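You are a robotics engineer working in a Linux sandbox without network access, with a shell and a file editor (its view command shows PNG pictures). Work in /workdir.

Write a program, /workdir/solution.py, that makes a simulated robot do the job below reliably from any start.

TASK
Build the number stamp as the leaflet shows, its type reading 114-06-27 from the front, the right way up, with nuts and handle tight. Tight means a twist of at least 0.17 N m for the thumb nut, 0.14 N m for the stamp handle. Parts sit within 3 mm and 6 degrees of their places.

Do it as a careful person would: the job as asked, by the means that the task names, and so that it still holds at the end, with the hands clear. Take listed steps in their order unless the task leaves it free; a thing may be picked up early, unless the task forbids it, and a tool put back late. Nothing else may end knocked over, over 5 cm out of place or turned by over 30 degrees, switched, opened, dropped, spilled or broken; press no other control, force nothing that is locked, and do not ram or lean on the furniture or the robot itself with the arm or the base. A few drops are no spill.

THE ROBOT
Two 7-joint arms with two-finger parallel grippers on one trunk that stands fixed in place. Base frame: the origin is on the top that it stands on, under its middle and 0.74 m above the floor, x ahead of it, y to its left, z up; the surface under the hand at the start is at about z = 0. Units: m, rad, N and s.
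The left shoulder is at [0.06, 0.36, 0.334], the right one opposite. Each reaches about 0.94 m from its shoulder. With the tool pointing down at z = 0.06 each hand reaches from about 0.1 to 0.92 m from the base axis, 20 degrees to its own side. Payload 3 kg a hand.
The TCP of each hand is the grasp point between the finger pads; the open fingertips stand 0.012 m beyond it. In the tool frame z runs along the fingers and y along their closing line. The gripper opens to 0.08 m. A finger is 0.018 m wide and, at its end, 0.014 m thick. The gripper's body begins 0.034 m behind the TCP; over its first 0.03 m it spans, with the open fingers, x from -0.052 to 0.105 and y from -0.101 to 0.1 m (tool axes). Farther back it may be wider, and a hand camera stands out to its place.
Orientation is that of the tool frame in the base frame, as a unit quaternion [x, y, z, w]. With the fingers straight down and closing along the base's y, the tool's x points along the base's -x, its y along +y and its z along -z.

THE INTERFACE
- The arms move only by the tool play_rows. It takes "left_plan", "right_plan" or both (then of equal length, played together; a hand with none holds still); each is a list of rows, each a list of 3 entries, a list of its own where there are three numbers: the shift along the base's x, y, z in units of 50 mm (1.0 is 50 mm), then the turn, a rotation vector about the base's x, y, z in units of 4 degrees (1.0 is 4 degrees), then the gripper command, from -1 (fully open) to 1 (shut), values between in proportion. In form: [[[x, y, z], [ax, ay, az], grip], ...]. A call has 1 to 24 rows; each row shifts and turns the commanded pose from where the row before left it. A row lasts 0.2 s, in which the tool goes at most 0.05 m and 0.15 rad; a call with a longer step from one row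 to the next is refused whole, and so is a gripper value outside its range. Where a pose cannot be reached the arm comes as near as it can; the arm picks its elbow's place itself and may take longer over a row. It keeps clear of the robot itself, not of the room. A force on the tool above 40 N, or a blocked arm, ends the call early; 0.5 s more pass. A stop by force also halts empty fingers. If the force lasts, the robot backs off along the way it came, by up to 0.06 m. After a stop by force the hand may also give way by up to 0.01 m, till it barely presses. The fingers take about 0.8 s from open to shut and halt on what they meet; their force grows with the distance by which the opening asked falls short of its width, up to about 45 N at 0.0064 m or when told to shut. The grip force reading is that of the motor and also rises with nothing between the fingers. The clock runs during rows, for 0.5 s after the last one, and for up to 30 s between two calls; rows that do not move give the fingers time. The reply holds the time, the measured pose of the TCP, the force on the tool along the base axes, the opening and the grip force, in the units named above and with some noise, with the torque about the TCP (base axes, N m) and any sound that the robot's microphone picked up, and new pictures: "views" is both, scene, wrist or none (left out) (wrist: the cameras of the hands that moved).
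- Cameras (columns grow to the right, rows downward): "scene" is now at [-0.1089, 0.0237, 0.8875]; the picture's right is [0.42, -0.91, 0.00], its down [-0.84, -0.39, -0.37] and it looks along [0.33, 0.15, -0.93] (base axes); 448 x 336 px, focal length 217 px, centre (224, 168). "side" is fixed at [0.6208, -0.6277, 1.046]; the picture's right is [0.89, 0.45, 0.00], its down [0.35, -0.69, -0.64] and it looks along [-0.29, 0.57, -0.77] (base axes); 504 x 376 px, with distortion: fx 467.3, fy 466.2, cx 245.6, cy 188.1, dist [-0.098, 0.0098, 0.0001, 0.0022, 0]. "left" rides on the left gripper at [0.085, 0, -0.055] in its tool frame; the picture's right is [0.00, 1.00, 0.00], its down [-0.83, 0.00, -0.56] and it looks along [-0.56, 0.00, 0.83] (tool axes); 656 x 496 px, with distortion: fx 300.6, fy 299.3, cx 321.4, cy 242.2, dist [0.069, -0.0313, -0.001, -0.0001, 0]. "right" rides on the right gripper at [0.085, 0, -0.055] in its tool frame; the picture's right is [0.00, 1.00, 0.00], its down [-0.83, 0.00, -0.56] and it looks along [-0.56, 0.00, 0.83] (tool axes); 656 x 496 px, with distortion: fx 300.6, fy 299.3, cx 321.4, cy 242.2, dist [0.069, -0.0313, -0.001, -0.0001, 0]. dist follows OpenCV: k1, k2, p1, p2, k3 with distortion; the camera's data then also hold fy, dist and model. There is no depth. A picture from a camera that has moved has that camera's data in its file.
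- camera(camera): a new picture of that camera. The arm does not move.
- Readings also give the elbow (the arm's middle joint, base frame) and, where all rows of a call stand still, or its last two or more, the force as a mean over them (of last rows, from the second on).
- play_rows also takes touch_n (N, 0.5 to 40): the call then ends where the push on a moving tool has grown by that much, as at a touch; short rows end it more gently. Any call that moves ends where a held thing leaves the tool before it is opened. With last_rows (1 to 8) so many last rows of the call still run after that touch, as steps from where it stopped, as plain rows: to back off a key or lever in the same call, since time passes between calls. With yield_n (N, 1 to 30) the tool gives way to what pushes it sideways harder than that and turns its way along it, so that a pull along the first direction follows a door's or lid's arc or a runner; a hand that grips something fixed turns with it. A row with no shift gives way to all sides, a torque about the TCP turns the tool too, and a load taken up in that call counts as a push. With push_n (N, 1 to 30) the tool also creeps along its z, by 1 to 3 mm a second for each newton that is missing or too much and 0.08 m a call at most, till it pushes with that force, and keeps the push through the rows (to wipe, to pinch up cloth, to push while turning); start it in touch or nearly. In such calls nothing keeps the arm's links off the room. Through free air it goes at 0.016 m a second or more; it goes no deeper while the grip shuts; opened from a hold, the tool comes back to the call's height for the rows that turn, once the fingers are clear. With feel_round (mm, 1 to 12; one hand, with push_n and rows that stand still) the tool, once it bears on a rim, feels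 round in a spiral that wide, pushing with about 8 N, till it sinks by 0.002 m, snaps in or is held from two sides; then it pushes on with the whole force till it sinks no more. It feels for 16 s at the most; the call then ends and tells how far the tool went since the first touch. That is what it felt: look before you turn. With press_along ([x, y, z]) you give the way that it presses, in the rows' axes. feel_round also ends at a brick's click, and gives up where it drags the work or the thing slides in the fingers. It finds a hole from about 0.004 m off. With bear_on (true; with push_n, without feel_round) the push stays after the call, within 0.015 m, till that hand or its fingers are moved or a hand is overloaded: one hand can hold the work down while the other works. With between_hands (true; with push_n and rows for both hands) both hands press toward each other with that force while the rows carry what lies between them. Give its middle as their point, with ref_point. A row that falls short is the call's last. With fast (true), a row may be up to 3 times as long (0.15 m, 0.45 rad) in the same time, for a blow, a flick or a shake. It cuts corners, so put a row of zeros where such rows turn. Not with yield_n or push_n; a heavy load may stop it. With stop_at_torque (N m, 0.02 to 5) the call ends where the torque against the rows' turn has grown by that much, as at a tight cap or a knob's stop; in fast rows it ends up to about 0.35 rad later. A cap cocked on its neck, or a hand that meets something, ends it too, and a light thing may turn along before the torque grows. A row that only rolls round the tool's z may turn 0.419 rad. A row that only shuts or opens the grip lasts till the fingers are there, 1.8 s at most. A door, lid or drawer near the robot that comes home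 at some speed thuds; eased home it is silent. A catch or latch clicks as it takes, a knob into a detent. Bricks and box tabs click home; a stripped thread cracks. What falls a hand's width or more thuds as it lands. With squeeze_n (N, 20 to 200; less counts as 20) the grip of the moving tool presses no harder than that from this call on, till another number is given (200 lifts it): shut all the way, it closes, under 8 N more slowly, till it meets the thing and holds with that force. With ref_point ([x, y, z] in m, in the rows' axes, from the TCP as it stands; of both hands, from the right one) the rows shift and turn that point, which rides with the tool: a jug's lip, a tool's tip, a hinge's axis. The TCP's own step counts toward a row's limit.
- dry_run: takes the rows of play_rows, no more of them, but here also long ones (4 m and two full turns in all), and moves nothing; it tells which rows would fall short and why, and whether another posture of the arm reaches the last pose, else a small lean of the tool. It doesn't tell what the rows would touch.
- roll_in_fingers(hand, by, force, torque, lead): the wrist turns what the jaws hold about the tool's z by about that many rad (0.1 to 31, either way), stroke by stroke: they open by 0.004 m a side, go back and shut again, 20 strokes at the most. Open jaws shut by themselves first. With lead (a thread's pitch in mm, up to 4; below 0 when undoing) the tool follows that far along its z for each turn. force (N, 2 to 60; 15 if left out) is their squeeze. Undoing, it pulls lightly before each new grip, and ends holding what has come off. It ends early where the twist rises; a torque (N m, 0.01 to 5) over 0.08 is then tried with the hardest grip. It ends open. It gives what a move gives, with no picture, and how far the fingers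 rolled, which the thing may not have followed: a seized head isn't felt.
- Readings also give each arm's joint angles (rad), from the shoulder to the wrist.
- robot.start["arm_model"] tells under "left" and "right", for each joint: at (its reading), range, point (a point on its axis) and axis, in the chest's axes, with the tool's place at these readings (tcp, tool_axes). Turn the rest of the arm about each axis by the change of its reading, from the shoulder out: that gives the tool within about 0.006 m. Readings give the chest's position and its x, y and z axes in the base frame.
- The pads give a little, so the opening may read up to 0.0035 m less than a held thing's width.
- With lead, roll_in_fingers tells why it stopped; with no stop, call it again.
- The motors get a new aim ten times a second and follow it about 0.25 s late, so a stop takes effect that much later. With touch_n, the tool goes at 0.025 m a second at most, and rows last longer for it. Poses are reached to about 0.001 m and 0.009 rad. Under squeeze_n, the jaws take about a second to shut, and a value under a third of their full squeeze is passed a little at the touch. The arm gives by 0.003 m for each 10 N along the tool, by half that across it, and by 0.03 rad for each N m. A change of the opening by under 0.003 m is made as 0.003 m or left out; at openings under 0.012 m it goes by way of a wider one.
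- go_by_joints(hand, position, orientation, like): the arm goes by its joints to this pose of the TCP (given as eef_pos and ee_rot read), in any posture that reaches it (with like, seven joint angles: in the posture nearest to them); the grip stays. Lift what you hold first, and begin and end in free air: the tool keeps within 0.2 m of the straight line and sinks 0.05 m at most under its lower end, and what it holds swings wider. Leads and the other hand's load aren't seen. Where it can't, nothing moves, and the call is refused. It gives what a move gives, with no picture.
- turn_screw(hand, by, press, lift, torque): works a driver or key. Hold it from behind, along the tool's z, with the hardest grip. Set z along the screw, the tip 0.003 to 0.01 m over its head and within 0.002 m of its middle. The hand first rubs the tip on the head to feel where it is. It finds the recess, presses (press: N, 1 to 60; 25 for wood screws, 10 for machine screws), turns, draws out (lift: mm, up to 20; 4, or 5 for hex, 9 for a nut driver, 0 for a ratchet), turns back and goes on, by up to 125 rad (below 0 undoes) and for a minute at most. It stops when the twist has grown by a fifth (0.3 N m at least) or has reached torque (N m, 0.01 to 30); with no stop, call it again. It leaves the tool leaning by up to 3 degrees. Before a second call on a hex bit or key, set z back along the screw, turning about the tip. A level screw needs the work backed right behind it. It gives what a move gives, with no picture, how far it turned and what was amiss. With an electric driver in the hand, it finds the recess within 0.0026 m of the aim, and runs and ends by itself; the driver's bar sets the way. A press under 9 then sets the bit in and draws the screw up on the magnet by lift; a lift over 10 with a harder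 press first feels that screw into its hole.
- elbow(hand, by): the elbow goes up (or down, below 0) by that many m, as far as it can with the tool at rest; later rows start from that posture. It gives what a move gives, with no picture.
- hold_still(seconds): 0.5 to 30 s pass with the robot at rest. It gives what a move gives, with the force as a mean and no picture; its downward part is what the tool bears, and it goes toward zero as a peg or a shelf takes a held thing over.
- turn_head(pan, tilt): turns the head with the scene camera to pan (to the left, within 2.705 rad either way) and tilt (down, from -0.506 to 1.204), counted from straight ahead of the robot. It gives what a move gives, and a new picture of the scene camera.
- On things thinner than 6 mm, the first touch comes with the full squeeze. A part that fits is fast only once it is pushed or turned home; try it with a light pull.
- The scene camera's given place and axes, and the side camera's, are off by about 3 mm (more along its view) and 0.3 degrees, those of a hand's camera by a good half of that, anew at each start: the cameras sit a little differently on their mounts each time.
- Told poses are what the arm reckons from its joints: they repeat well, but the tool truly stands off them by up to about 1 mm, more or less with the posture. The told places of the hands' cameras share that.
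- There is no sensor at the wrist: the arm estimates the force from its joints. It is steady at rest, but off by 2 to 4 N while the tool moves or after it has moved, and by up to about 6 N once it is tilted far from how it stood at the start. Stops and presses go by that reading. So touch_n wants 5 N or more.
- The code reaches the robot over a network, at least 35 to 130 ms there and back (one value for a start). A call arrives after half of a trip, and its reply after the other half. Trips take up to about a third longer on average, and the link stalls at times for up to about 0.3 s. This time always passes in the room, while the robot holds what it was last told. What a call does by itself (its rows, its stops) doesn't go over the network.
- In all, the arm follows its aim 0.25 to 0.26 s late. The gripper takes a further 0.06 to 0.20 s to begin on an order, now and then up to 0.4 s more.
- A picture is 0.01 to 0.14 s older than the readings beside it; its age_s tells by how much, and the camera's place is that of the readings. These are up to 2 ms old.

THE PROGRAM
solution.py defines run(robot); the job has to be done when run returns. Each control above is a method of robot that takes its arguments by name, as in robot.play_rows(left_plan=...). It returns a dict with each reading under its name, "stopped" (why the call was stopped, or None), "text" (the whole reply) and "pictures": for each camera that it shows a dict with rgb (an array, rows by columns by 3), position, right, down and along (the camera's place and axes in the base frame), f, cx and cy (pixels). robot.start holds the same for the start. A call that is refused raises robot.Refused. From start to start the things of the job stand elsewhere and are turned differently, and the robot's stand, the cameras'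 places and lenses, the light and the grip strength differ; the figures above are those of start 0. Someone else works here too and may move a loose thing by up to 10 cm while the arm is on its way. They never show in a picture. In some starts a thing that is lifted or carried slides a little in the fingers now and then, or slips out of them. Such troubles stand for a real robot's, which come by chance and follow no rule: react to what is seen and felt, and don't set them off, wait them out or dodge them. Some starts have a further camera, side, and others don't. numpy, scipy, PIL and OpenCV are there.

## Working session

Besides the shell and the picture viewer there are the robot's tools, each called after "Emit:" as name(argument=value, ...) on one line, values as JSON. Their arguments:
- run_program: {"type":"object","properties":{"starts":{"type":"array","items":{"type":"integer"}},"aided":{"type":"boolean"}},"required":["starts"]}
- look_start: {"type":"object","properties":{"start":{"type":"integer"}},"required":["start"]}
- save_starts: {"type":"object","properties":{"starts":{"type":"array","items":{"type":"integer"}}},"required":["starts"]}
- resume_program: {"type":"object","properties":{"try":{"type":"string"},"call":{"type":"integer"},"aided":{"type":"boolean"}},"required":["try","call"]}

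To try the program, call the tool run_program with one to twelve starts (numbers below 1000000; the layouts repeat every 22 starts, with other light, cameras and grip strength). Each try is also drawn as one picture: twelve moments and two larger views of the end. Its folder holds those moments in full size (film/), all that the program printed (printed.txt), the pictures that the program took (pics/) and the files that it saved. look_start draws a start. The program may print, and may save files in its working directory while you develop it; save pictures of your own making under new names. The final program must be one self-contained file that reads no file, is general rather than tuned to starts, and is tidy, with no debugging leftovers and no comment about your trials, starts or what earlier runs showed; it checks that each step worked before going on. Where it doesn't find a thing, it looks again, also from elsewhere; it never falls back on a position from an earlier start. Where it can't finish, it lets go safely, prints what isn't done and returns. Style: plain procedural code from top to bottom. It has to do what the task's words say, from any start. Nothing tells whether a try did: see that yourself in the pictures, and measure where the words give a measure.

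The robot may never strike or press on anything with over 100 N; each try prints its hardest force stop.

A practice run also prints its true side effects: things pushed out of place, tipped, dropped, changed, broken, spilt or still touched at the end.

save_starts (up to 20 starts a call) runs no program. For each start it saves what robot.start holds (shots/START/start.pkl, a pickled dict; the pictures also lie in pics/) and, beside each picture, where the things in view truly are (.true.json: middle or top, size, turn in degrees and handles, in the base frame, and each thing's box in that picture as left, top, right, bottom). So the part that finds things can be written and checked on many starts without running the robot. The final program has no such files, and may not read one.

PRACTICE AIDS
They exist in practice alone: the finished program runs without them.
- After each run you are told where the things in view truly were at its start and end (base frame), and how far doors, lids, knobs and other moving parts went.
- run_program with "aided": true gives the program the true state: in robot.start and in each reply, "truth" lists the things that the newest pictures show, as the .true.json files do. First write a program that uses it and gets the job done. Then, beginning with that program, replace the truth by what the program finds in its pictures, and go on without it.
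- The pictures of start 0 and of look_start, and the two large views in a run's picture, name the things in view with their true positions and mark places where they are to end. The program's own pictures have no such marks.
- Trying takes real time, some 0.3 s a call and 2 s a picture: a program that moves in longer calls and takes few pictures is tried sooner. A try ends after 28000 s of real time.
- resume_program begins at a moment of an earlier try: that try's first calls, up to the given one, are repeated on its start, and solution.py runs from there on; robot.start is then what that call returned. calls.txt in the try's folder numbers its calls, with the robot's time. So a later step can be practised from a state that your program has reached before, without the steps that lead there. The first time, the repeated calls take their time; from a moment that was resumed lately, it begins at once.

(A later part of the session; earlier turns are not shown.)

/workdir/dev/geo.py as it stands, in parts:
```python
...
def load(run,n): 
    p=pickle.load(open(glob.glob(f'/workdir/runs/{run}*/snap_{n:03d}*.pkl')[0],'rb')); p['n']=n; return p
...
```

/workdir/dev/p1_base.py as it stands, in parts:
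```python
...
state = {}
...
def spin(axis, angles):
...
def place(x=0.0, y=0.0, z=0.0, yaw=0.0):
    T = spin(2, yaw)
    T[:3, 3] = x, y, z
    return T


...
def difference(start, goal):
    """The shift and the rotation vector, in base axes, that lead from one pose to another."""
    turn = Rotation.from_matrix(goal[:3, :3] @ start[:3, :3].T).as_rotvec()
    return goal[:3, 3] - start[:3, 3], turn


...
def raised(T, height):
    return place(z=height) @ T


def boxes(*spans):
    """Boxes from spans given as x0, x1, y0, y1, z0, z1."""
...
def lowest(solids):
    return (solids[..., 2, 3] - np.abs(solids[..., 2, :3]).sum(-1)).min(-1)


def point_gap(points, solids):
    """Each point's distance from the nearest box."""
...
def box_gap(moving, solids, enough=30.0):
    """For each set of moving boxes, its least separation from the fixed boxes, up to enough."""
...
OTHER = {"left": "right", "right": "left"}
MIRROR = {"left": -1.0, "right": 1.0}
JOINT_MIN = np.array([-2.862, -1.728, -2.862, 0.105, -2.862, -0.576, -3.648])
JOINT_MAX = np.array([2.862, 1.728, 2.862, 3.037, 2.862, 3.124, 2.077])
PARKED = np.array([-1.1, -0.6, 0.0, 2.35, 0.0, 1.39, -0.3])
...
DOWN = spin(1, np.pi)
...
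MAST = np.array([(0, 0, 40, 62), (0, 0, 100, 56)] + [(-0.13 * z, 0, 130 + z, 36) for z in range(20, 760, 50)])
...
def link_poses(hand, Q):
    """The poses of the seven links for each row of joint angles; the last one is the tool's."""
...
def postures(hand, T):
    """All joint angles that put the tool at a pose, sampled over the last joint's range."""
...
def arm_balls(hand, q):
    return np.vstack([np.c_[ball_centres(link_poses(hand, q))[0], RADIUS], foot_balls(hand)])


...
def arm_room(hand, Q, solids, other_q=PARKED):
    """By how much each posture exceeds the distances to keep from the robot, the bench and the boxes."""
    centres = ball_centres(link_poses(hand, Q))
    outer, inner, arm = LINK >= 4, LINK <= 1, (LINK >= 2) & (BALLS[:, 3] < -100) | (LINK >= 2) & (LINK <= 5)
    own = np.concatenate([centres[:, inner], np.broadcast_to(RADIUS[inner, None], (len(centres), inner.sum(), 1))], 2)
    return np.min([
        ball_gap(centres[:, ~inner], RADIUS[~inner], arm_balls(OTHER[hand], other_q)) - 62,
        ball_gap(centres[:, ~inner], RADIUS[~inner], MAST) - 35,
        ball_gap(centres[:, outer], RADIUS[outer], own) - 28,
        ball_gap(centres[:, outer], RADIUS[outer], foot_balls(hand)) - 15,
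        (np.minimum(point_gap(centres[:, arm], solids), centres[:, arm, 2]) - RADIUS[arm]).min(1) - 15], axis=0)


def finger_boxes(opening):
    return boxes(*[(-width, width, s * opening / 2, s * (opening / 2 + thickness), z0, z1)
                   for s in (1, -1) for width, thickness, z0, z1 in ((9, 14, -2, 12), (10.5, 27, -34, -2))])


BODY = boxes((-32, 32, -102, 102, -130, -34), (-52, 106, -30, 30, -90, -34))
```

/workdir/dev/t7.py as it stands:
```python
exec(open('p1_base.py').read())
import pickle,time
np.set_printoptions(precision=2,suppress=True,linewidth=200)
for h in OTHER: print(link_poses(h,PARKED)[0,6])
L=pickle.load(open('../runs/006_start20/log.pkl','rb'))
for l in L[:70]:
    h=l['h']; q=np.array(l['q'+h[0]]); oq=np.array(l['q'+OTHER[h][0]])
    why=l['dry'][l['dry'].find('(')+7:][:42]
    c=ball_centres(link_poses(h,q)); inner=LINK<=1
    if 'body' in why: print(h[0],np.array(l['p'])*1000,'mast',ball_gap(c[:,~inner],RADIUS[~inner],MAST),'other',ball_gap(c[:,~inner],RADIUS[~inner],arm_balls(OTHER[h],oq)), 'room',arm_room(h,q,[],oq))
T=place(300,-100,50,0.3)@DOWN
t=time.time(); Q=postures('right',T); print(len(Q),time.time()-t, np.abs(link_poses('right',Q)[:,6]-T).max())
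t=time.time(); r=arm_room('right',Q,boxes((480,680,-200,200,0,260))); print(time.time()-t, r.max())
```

View /tmp/m.png

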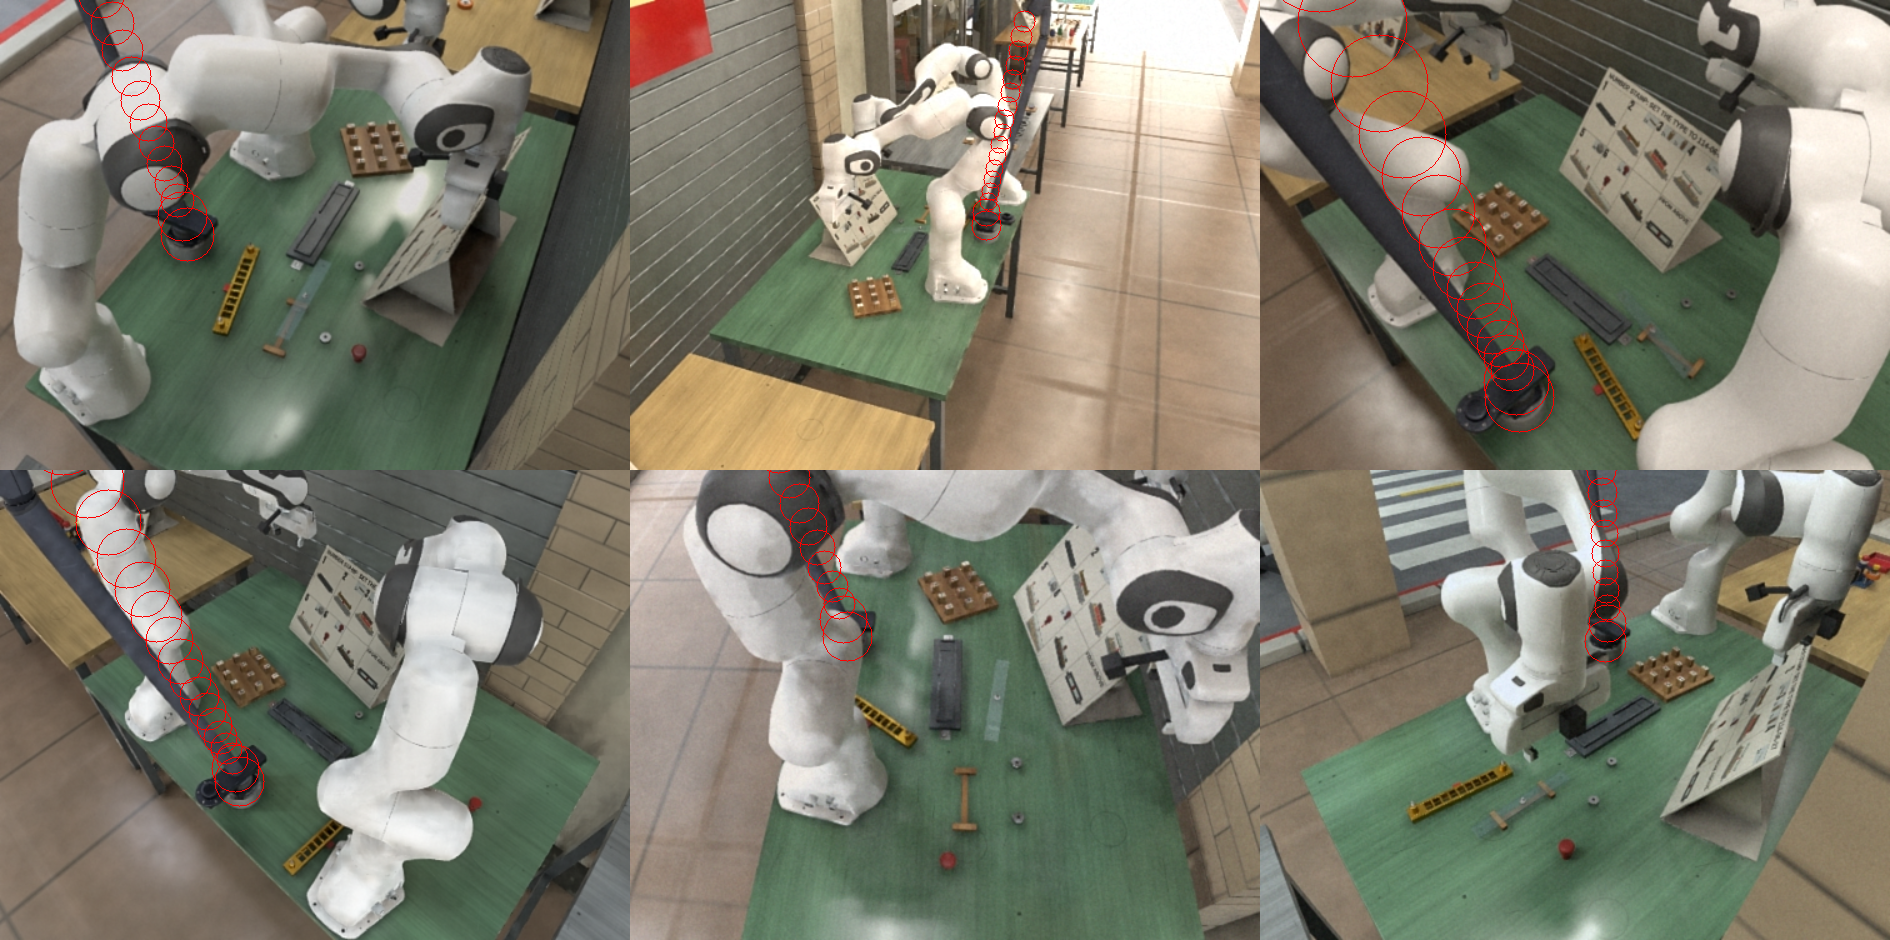

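```bash
cd /workdir/dev; cat > t9.py <<'E'
import pickle,numpy as np
def back(n,u,v):
    pic=pickle.load(open(f'../shots/{n}/start.pkl','rb'))['pictures']['side']
    R=np.array([pic['right'],pic['down'],pic['along']]).T
    d=np.array([(u/1.25-pic['cx'])/pic['f'],(v/1.25-pic['cy'])/pic['fy']]); x=d.copy()
    for _ in range(9): r=x@x; x=d/(1+pic['dist'][0]*r+pic['dist'][1]*r*r)
    w=R@[*x,1]; c=np.array(pic['position']); return ((c-c[1]/w[1]*w)*1000).round()
for p in [(3,22,20),(3,110,140),(3,222,280),(2,30,105),(2,130,235),(2,240,355),(0,98,10),(0,180,215),(1,412,10),(1,365,200)]: print(p,back(*p))
E
python3 t9.py
```

```text
(3, 22, 20) [-151.    0.  816.]
(3, 110, 140) [-117.    0.  647.]
(3, 222, 280) [-21.   0. 207.]
(2, 30, 105) [-139.    0.  712.]
(2, 130, 235) [-106.    0.  556.]
(2, 240, 355) [-20.   0. 221.]
(0, 98, 10) [-79.   0. 569.]
(0, 180, 215) [ -7.   0. 101.]
(1, 412, 10) [-148.    0.  890.]
(1, 365, 200) [-30.   0. 164.]
```

```bash
cd /workdir/dev; python3 - <<'E'
s=open('p1_base.py').read()
import re
s=re.sub(r"MAST = .*\n","MAST = np.array([(0, 0, 35, 55), (0, 0, 95, 45)] + [(20 - 0.21 * z, 0, z, 24) for z in range(150, 900, 40)])\n",s)
open('p1_base.py','w').write(s)
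E
python3 t7.py | cut -c1-70 | sed -n 9,27p; grep -n "go_by" ../runs/007_start10/calls.txt | sed -n 14,16p | cut -c1-300; grep GO ../runs/007_start10/printed.txt | sed -n 13,16p
```

```text
l [ 165.8 -194.4   49.8] mast [-7.92] other [21.5] room [-42.92]
l [ 175.6 -179.7   50.2] mast [-2.41] other [37.51] room [-37.41]
l [ 210.8 -124.4   51.6] mast [-7.11] other [106.55] room [-42.11]
l [ 170.3 -187.6   50.3] mast [1.46] other [29.56] room [-33.54]
l [ 211.3 -126.1  121.6] mast [-7.34] other [104.72] room [-42.34]
l [158.8 -16.8  50.6] mast [4.83] other [180.96] room [-30.17]
l [148.3 -14.5  50.1] mast [27.22] other [180.92] room [-7.78]
l [155.2 -16.   50.3] mast [7.87] other [181.39] room [-27.13]
l [ 121.7 -103.3   49.8] mast [28.87] other [91.33] room [-6.13]
l [ 126.3 -107.    50. ] mast [10.92] other [88.62] room [-24.08]
l [ 125.5 -106.3   50.7] mast [17.54] other [89.79] room [-17.46]
l [102.8 -10.4 150.1] mast [-7.96] other [136.73] room [-42.96]
l [ 30.5  -4.1 150.3] mast [-10.13] other [186.02] room [-45.13]
l [100.1 -10.4 150.4] mast [-3.4] other [180.15] room [-38.4]
l [ 32.1 -25.1 150.1] mast [-15.8] other [133.] room [-50.8]
l [ 78.9 -65.2 149.9] mast [-7.67] other [115.93] room [-42.67]
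l [ 45.9 -39.4 150.8] mast [-14.75] other [157.58] room [-49.75]
r [ 226.1 -221.4   49.6] mast [167.07] other [319.85] room [21.7]
161 0.0007665157318115234 3.126388037344441e-13
46:46 49.7 s go_by_joints
48:48 53.5 s go_by_joints
50:50 55.5 s go_by_joints
GO 4.1s dq 2.27 [ 0.5   0.34  0.01  2.55 -0.01  0.25  0.52] [ 0.    0.   -0.   -0.    0.01  0.   -0.01] [-0.  -0.3 -0.5] None
GO 2.0s dq 0.82 [0.39 0.55 0.03 2.08 0.24 1.08 0.24] [-0.03 -0.    0.03  0.01 -0.02 -0.01  0.01] [-0.6 -0.1  0.2] None
GO 3.8s dq 2.16 [ 1.09  0.37 -0.52  2.58  2.39  0.02 -1.77] [ 0.05  0.   -0.03  0.02 -0.07  0.01  0.08] [-0.4 -0.8  0.3] None
GO 2.0s dq 0.80 [ 0.58  0.35 -0.02  2.55  1.51 -0.15 -0.97] [ 0.03  0.   -0.03 -0.    0.01  0.01  0.  ] [ 0.1  0.3 -0.8] None
```

```bash
cd /workdir/dev; sed -i 's/MAST) - 35/MAST) - 20/' p1_base.py; cat > p2_motion.py <<'E'


# ---------------------------------------------------------------- moving

LOOSE_TOP = 50.0  # whatever lies on the bench is lower than this
ROOM = boxes((800, 900, -1200, 1200, -100, 1200))
UNSEEN_LEAFLET = boxes((360, 720, -700, 700, 0, 272))


def call(name, **arguments):
    state["reading"] = getattr(state["robot"], name)(**arguments)
    return state["reading"]


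def tool_pose(hand):
    T = place(*1000 * np.array(state["reading"][hand + "_eef_pos"]))
    T[:3, :3] = Rotation.from_quat(state["reading"][hand + "_ee_rot"]).as_matrix()
    return T


def joints(hand):
    return np.array(state["reading"][hand + "_joint angles"], float)


def opening(hand):
    return 1000 * state["reading"][hand + "_opening"]


def rows_to(hand, goal, pace):
    shift, turn = difference(tool_pose(hand), goal)
    count = int(max(1, np.ceil(norm(shift) / pace), np.ceil(norm(turn) / 0.12)))
    return [[list(shift / count / 50), list(np.degrees(turn) / count / 4), state["grip"][hand]]] * count


def glide(hand, goal, pace=20.0, **options):
    """Moves the tool straight to a pose, by pace mm a row. Tells whether nothing stopped it."""
    rows = rows_to(hand, goal, pace)
    for first in range(0, len(rows), 24):
        if call("play_rows", **{hand + "_plan": rows[first:first + 24]}, **options)["stopped"]:
            return False
    return True


def in_reach(hand, goal):
    return "fall short" not in state["robot"].dry_run(**{hand + "_plan": rows_to(hand, goal, 15.0)[:24]})["text"]


def stand(hand, count, **options):
    return call("play_rows", **{hand + "_plan": [[[0, 0, 0], [0, 0, 0], state["grip"][hand]]] * count}, **options)


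def set_jaws(hand, width, **options):
    state["grip"][hand] = float(np.clip(1 - width / 40, -1, 1))
    stand(hand, 2, **options)


def obstacles(*left_out):
    solids = [ROOM] if "leaflet" in state["places"] else [ROOM, UNSEEN_LEAFLET]
    solids += [T @ shape(name)["solids"] for name, T in state["places"].items() if name not in left_out]
    return np.concatenate(solids)


def tool_solids(hand):
    solids = [BODY, finger_boxes(opening(hand))]
    if state["held"].get(hand):
        name, in_hand = state["held"][hand]
        solids.append(in_hand @ shape(name)["solids"])
    return np.concatenate(solids)


def posture_costs(hand, Q, solids):
    room = arm_room(hand, Q, solids)
    elbow = link_poses(hand, Q)[:, 3]
    cramped = np.maximum(0.45 - np.minimum(Q - JOINT_MIN, JOINT_MAX - Q), 0)
    cost = np.abs(elbow[:, 2, 1]) + 5 * (cramped ** 2).sum(1) + 0.1 * np.abs(Q[:, 2]) + (650 - elbow[:, 2, 3]) / 400
    return np.where(room > -8, cost + 0.03 * np.maximum(20 - room, 0) + 0.2 * np.maximum(-room, 0), np.inf)


def best_posture(hand, poses, solids, near=None):
    """The cost and the joint angles at the first pose from which the arm can also go on to the others."""
    Q = postures(hand, poses[0])
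    if not len(Q):
        return np.inf, None
    cost = posture_costs(hand, Q, solids)
    for T in poses[1:]:
        further = postures(hand, T)
        if not len(further) or cost.min() == np.inf:
            return np.inf, None
        apart = np.abs(Q[:, None] - further).max(2)
        cost = (cost + np.where(apart < 0.7, posture_costs(hand, further, solids) + apart, np.inf).min(1))
    cost = cost / len(poses) + (0 if near is None else 0.12 * norm(Q - near, axis=1))
    return cost.min(), Q[cost.argmin()]


def leg_is_free(hand, q0, q1, solids):
    """Whether the straight way through joint space keeps clear of everything."""
    Q = np.linspace(q0, q1, 4 + int(np.abs(q1 - q0).max() / 0.04))
    tools = link_poses(hand, Q)[:, 6]
    points = tools[:, :3, 3]
    if norm(points - np.linspace(points[0], points[-1], len(Q)), axis=1).max() > 170:
        return False
    if points[:, 2].min() < min(points[0, 2], points[-1, 2]) - 35:
        return False
    carried = tool_solids(hand)
    moving = tools[:, None] @ carried
    robot = np.vstack([MAST, arm_balls(OTHER[hand], joints(OTHER[hand])), arm_balls(hand, q0)[[0, 1, 2, 3, -2, -1]]])
    robot_seen = np.einsum("nij,kj->nki", inv(tools)[:, :3], np.c_[robot[:, :3], np.ones(len(robot))])
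    rooms = [lowest(moving) - LOOSE_TOP - 8, box_gap(moving, solids) - 15,
             (point_gap(robot_seen, carried) - robot[:, 3]).min(1) - 15,
             arm_room(hand, Q, solids, joints(OTHER[hand]))]
    return all(room.min() >= min(0, room[0] - 2, room[-1] - 2) for room in rooms)


def waypoints(hand, start, goal, solids):
    found = []
    for q in (start, goal):
        T = link_poses(hand, q)[0, 6]
        for shift in ((0, 0, 60), (0, 0, 150), (80, 0, 150), (-60, 0, 200)):
            cost, via = best_posture(hand, [place(*shift) @ T], solids, near=q)
            Q = postures(hand, place(*shift) @ T)
            found += [] if cost == np.inf else [via, Q[norm(Q - q, axis=1).argmin()]]
    for swing, share in itertools.product((-0.5, 0.2, 0.8), (0, 0.5, 1)):
        found.append(np.array([swing, -0.3, 0, 2.25, 0, 1.19, start[6] + share * (goal[6] - start[6])]))
    return [q for q in found if arm_room(hand, q, solids, joints(OTHER[hand]))[0] > -8]


def free_route(hand, goal, barred):
    start, solids = joints(hand), obstacles()
    if not barred and leg_is_free(hand, start, goal, solids):
        return [goal]
    nodes = [start, goal] + waypoints(hand, start, goal, solids)
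    inner = range(2, len(nodes))
    routes = [(0, *via, 1) for count in (0, 1, 2) for via in itertools.permutations(inner, count)]
    apart = np.abs(np.array(nodes)[:, None] - nodes).max(2) + 0.7
    free = {}
    for route in sorted(routes, key=lambda r: apart[r[:-1], r[1:]].sum()):
        for leg in zip(route, route[1:]):
            if leg not in free:
                a, b = nodes[leg[0]], nodes[leg[1]]
                refused = any(norm(a - x) + norm(b - y) < 0.2 for x, y in barred)
                free[leg] = not refused and leg_is_free(hand, a, b, solids)
            if not free[leg]:
                break
        else:
            return [nodes[k] for k in route[1:]]
    return None


def travel(hand, goal):
    """Takes the arm to these joint angles round all that is known. Tells whether it got there."""
    if goal is not PARKED and state["parked"][OTHER[hand]] is False:
        park(OTHER[hand])
    state["parked"][hand] = False
    barred = []
    for _ in range(4):
        route = free_route(hand, goal, barred)
        if route is None:
            return False
        for q in route:
            T = link_poses(hand, q)[0, 6]
            try:
                reply = call("go_by_joints", hand=hand, position=list(T[:3, 3] / 1000), like=list(q),
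                             orientation=list(Rotation.from_matrix(T[:3, :3]).as_quat()))
            except state["robot"].Refused:
                barred.append((joints(hand), q))
                break
            if reply["stopped"]:
                return False
        else:
            return True
    return False


def go_to(hand, T):
    cost, q = best_posture(hand, [T], obstacles(), near=joints(hand))
    return cost < np.inf and travel(hand, q)


def rise(hand, height=LOOSE_TOP + 14):
    """Lifts the tool straight up till it and what it holds are above this height and clear of all else."""
    T = tool_pose(hand)
    lifts = np.arange(0.0, 130, 5)
    moving = np.array([raised(T, lift) for lift in lifts])[:, None] @ tool_solids(hand)
    clear = (lowest(moving) >= height) & (box_gap(moving, obstacles()) >= 12)
    if not clear[0]:
        glide(hand, raised(T, lifts[clear.argmax()] if clear.any() else 80), 15.0)


def park(hand):
    rise(hand)
    state["parked"][hand] = travel(hand, PARKED)
E
cat > e5.py <<'E'

import pickle, time
CAM_MOUNT = np.array([[0, -0.8264, -0.5632, 85], [1, 0, 0, 0], [0, -0.5632, 0.8264, -55], [0, 0, 0, 1]])
def shape(name): return {}
def snap(hand, name):
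    r = state['robot'].camera(camera=hand)
    pic = dict(r['pictures'][hand]); pic['truth'] = r.get('truth'); pic['hand'] = hand
    if hand in OTHER:
        pic['tool'] = tool_pose(hand); pic['opening'] = opening(hand)
    pic['q'] = {h: joints(h) for h in OTHER}
    state['n'] = state.get('n', 0) + 1
    pickle.dump(pic, open(f"snap_{state['n']:03d}_{name}.pkl", 'wb'))
def eye_pose(x, y, z, yaw=0.0, pitch=0.598):
    T = place(x, y, z, yaw) @ spin(1, pitch) @ DOWN
    return T @ place(-85, 0, 55)
def run(robot):
    state.update(robot=robot, reading=robot.start, places={}, held={}, grip={h: -1.0 for h in OTHER}, parked={h: None for h in OTHER})
    for h in OTHER:
        glide(h, raised(tool_pose(h), max(0, 345 - tool_pose(h)[2, 3])))
    for h in sorted(OTHER, key=lambda h: tool_pose(h)[1, 3] * MIRROR[h]):
        park(h); print('park', h, state['parked'], state['reading']['clock'])
    for h, views in (('left', [(230, 480, 400), (380, 300, 430), (380, 60, 430), (200, 150, 400)]), ('right', [(230, -480, 400), (380, -300, 430), (200, -170, 400)])):
        for k, v in enumerate(views):
            t = time.process_time()
            ok = go_to(h, eye_pose(*v))
            print(h, v, ok, state['reading']['clock'], round(time.process_time() - t, 2), joints(h).round(2))
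            if ok: snap(h, 'survey')
            if k == 0:
                for w in (46, 16, 80):
                    set_jaws(h, w)
                    if w < 80: snap(h, 'jaws')
E
cat p1_base.py p2_motion.py e5.py > ../solution.py
```

```text
(no output)
```

Emit:
run_program(starts=[0,3], aided=true)

```text
start 0: the program ran to its end; ended at 39 s after 30 calls; force stops 0; side effects: none; picture: runs/008_start0/film.png
truly, at the start (base frame, m): stamp frame middle [0.155, -0.061, 0.023], turned -77.0 degrees; number type middle [0.244, 0.506, 0.023], turned -56.0 degrees; number type middle [0.316, 0.499, 0.023], turned -56.0 degrees; number type middle [0.25, 0.398, 0.023], turned -56.0 degrees; dash type middle [0.264, 0.575, 0.023], turned -56.0 degrees; number type middle [0.172, 0.512, 0.023], turned -56.0 degrees; number type middle [0.296, 0.43, 0.023], turned -56.0 degrees; dash type middle [0.224, 0.436, 0.023], turned -56.0 degrees; number type middle [0.29, 0.537, 0.023], turned -56.0 degrees; number type middle [0.218, 0.543, 0.023], turned -56.0 degrees; stamp cover middle [0.304, -0.016, 0.018], turned -87.0 degrees; thumb nut middle [0.372, 0.113, 0.008], turned -113.0 degrees; thumb nut middle [0.384, -0.084, 0.008], turned -84.0 degrees; stamp handle middle [0.46, -0.092, 0.018], turned 121.0 degrees; spare type middle [0.342, 0.461, 0.023], turned -56.0 degrees; spare type middle [0.27, 0.468, 0.023], turned -56.0 degrees
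truly, at the end (base frame, m): stamp frame middle [0.155, -0.061, 0.023], turned -77.0 degrees; number type middle [0.244, 0.506, 0.023], turned -56.0 degrees; number type middle [0.316, 0.499, 0.023], turned -56.0 degrees; number type middle [0.25, 0.398, 0.023], turned -56.0 degrees; dash type middle [0.264, 0.575, 0.023], turned -56.0 degrees; number type middle [0.172, 0.512, 0.023], turned -56.0 degrees; number type middle [0.296, 0.43, 0.023], turned -56.0 degrees; dash type middle [0.224, 0.436, 0.023], turned -56.0 degrees; number type middle [0.29, 0.537, 0.023], turned -56.0 degrees; number type middle [0.218, 0.543, 0.023], turned -56.0 degrees; stamp cover middle [0.304, -0.016, 0.018], turned -87.0 degrees; thumb nut middle [0.372, 0.113, 0.008], turned -113.0 degrees; thumb nut middle [0.384, -0.084, 0.008], turned -84.0 degrees; stamp handle middle [0.46, -0.092, 0.018], turned 121.0 degrees; cover rest middle [0.299, -0.095, 0.006], turned -85.0 degrees
park left {'left': True, 'right': None} 5.1
park right {'left': True, 'right': True} 10.4
left (230, 480, 400) True 12.5 0.02 [-0.33 -0.57 -0.02  2.66 -0.2   1.62 -0.29]
left (380, 300, 430) True 18.9 0.02 [-0.01 -0.17  0.12  2.22  0.08  1.69  0.09]
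left (380, 60, 430) True 20.8 0.01 [ 0.65  0.07 -0.09  1.95  0.31  1.64  0.49]
left (200, 150, 400) True 22.9 0.01 [ 0.65 -0.52 -0.03  2.64  0.33  1.53  0.53]
right (230, -480, 400) True 29.5 0.02 [-0.34 -0.57 -0.01  2.66 -0.2   1.62 -0.3 ]
right (380, -300, 430) True 36.6 0.02 [-0.   -0.18  0.12  2.22  0.08  1.69  0.09]
right (200, -170, 400) True 39.2 0.01 [ 0.57 -0.56  0.    2.66  0.31  1.56  0.48]

start 3: the program ran to its end; ended at 35 s after 29 calls; force stops 0; side effects: none; picture: runs/008_start3/film.png
truly, at the start (base frame, m): stamp frame middle [0.047, -0.24, 0.023], turned -3.0 degrees; number type middle [0.271, 0.293, 0.023], turned -103.0 degrees; number type middle [0.315, 0.236, 0.023], turned -103.0 degrees; number type middle [0.196, 0.216, 0.023], turned -103.0 degrees; dash type middle [0.336, 0.325, 0.023], turned -103.0 degrees; number type middle [0.227, 0.351, 0.023], turned -103.0 degrees; number type middle [0.25, 0.204, 0.023], turned -103.0 degrees; dash type middle [0.206, 0.261, 0.023], turned -103.0 degrees; number type middle [0.326, 0.28, 0.023], turned -103.0 degrees; number type middle [0.282, 0.338, 0.023], turned -103.0 degrees; stamp cover middle [0.259, -0.261, 0.017], turned 106.0 degrees; thumb nut middle [0.379, -0.067, 0.008], turned -56.0 degrees; thumb nut middle [0.491, -0.163, 0.008], turned 29.0 degrees; stamp handle middle [0.354, -0.451, 0.018], turned -135.0 degrees; stamp leaflet middle [0.56, 0.113, 0.133], turned -102.0 degrees; spare type middle [0.305, 0.191, 0.023], turned -103.0 degrees
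truly, at the end (base frame, m): stamp frame middle [0.047, -0.24, 0.023], turned -3.0 degrees; number type middle [0.271, 0.293, 0.023], turned -103.0 degrees; number type middle [0.315, 0.236, 0.023], turned -103.0 degrees; number type middle [0.196, 0.216, 0.023], turned -103.0 degrees; dash type middle [0.336, 0.325, 0.023], turned -103.0 degrees; number type middle [0.227, 0.351, 0.023], turned -103.0 degrees; number type middle [0.25, 0.204, 0.023], turned -103.0 degrees; dash type middle [0.206, 0.261, 0.023], turned -103.0 degrees; number type middle [0.326, 0.28, 0.023], turned -103.0 degrees; number type middle [0.282, 0.338, 0.023], turned -103.0 degrees; stamp cover middle [0.259, -0.261, 0.017], turned 106.0 degrees; thumb nut middle [0.379, -0.067, 0.008], turned -56.0 degrees; thumb nut middle [0.491, -0.163, 0.008], turned 29.0 degrees; stamp handle middle [0.354, -0.451, 0.018], turned -135.0 degrees; cover rest middle [0.239, -0.325, 0.006], turned -82.0 degrees
park left {'left': True, 'right': None} 5.3
park right {'left': True, 'right': True} 8.6
left (230, 480, 400) True 10.8 0.02 [-0.34 -0.57 -0.01  2.66 -0.2   1.62 -0.3 ]
left (380, 300, 430) True 17.4 0.01 [ 0.   -0.18  0.11  2.22  0.08  1.69  0.1 ]
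left (380, 60, 430) True 19.3 0.01 [ 0.68  0.07 -0.12  1.95  0.31  1.64  0.49]
left (200, 150, 400) True 22.0 0.01 [ 0.64 -0.52 -0.01  2.63  0.33  1.53  0.52]
right (230, -480, 400) True 27.6 0.02 [-0.34 -0.57 -0.01  2.66 -0.2   1.62 -0.3 ]
right (380, -300, 430) True 33.7 0.02 [-0.01 -0.18  0.13  2.22  0.09  1.69  0.1 ]
right (200, -170, 400) True 35.4 0.02 [ 0.57 -0.56  0.    2.66  0.31  1.56  0.48]
```

```bash
cd /workdir/dev; cat > show.py <<'E'
import sys,glob,pickle,cv2,numpy as np
# show.py dir cols scale [numbers...]
d=sys.argv[1]; cols=int(sys.argv[2]); sc=float(sys.argv[3])
fs=sorted(glob.glob(f'/workdir/runs/{d}/snap_*.pkl'))
if sys.argv[4:]: fs=[f for n in sys.argv[4:] for f in fs if int(f.split('snap_')[1][:3])==int(n)]
ims=[]
for f in fs:
    im=cv2.resize(pickle.load(open(f,'rb'))['rgb'][::-1,::-1,::-1],None,fx=sc,fy=sc,interpolation=cv2.INTER_CUBIC if sc>1 else cv2.INTER_AREA)
    cv2.putText(im,f.split('snap_')[1][:-4],(int(270*sc),14),0,0.5,(0,255,255),1); ims.append(im)
ims+=[0*ims[0]]*(-len(ims)%cols)
cv2.imwrite('/tmp/m.png',np.vstack([np.hstack(ims[i:i+cols]) for i in range(0,len(ims),cols)]))
E
python3 show.py 008_start3 3 0.95
```

```text
(no output)
```

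View /tmp/m.png

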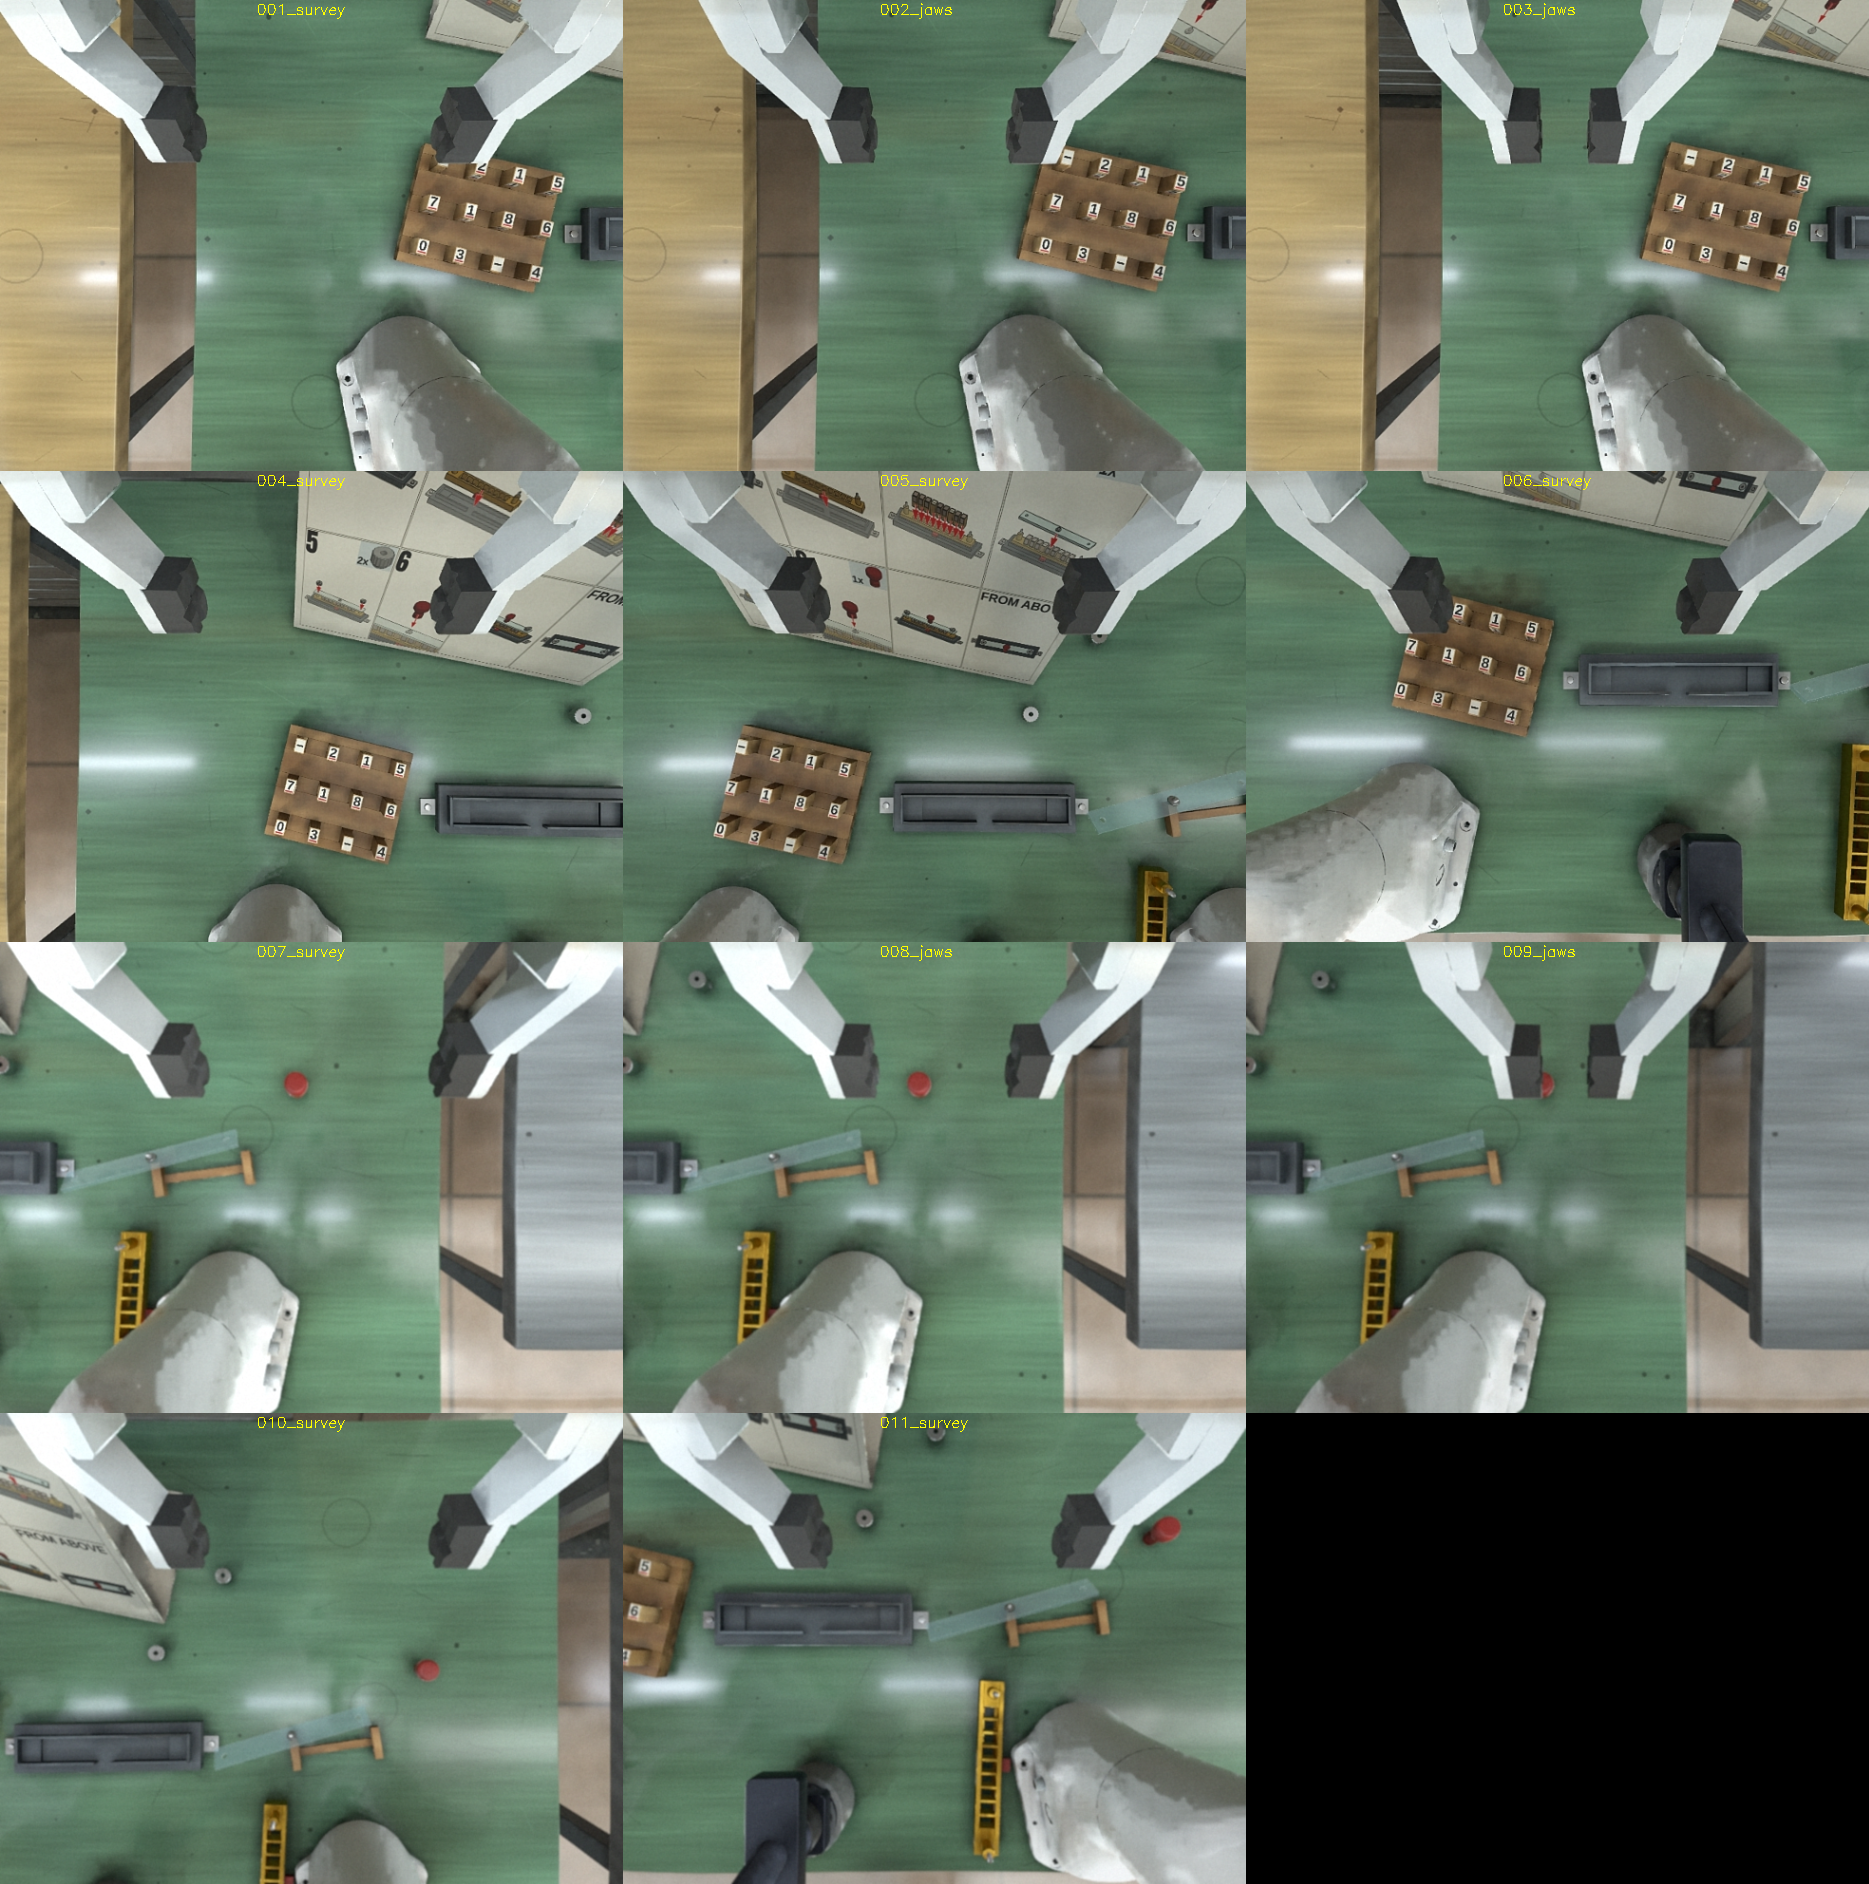

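```bash
cd /workdir/dev; python3 - <<'E'
s=open('e5.py').read()
s=s.replace("def shape(name): return {}","def shape(name): return {'solids': boxes((-210, 210, -97, 97, 0, 265))}")
s=s.replace("    state['n'] =","    for t in pic['truth'] or []: state.setdefault('truth', {})[(t['name'], round(t['centre'][0], 2), round(t['centre'][1], 2))] = t\n    state['n'] =")
s=s.replace("park(h); print('park', h, state['parked'], state['reading']['clock'])","park(h)")
s=s.replace("            print(h, v, ok, state['reading']['clock'], round(time.process_time() - t, 2), joints(h).round(2))\n","")
s+='''
    things = list(state['truth'].values()) + robot.start['truth']
    t = [t for t in things if 'leaflet' in t['name']][0]
    state['places']['leaflet'] = place(*np.array(t['centre'][:2]) * 1000, 0, np.radians(t['yaw']))
    seen = set(); jobs = []
    for t in state['truth'].values():
        c = np.array(t['centre']) * 1000; n = t['name'].split()[-1]; a = np.radians(t['yaw'])
        if n in ('leaflet', 'rest') or (n == 'type' and n in seen): continue
        if n in ('cover', 'frame', 'type'):
            jobs.append((n + 'top', [eye_pose(c[0] - np.cos(y) * 230 * np.tan(0.598 - p), c[1] - np.sin(y) * 230 * np.tan(0.598 - p), 230 + c[2], y, p) for y in np.arange(0, 6.28, 0.393) for p in (0.598, 0.3, 0, -0.3)]))
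        seen.add(n)
        ys = a + np.pi * np.arange(2) if n != 'nut' and n != 'handle' else np.arange(0, 6.28, 0.52)
        jobs.append((n + 'hover', [place(*c[:2], 0, y) @ raised(spin(1, p), max(75, c[2] + 55)) @ DOWN for y in ys for p in (0, 0.3, -0.3, 0.6, -0.6)]))
    todo = []
    for name, poses in jobs:
        opts = [(best_posture(h, [T], obstacles())[0] + (1.5 * np.arccos(min(1, -T[2, 2])) if 'hover' in name else 0), h, k) for h in OTHER for k, T in enumerate(poses)]
        c, h, k = min(opts)
        if c < np.inf: todo.append((h, name, poses[k]))
        else: print('no view', name)
    for h, name, T in sorted(todo, key=lambda j: j[0], reverse=True):
        if go_to(h, T): snap(h, name)
        else: print('failed', h, name)
'''
open('e5.py','w').write(s)
E
cat p1_base.py p2_motion.py e5.py > ../solution.py
```

```text
(no output)
```

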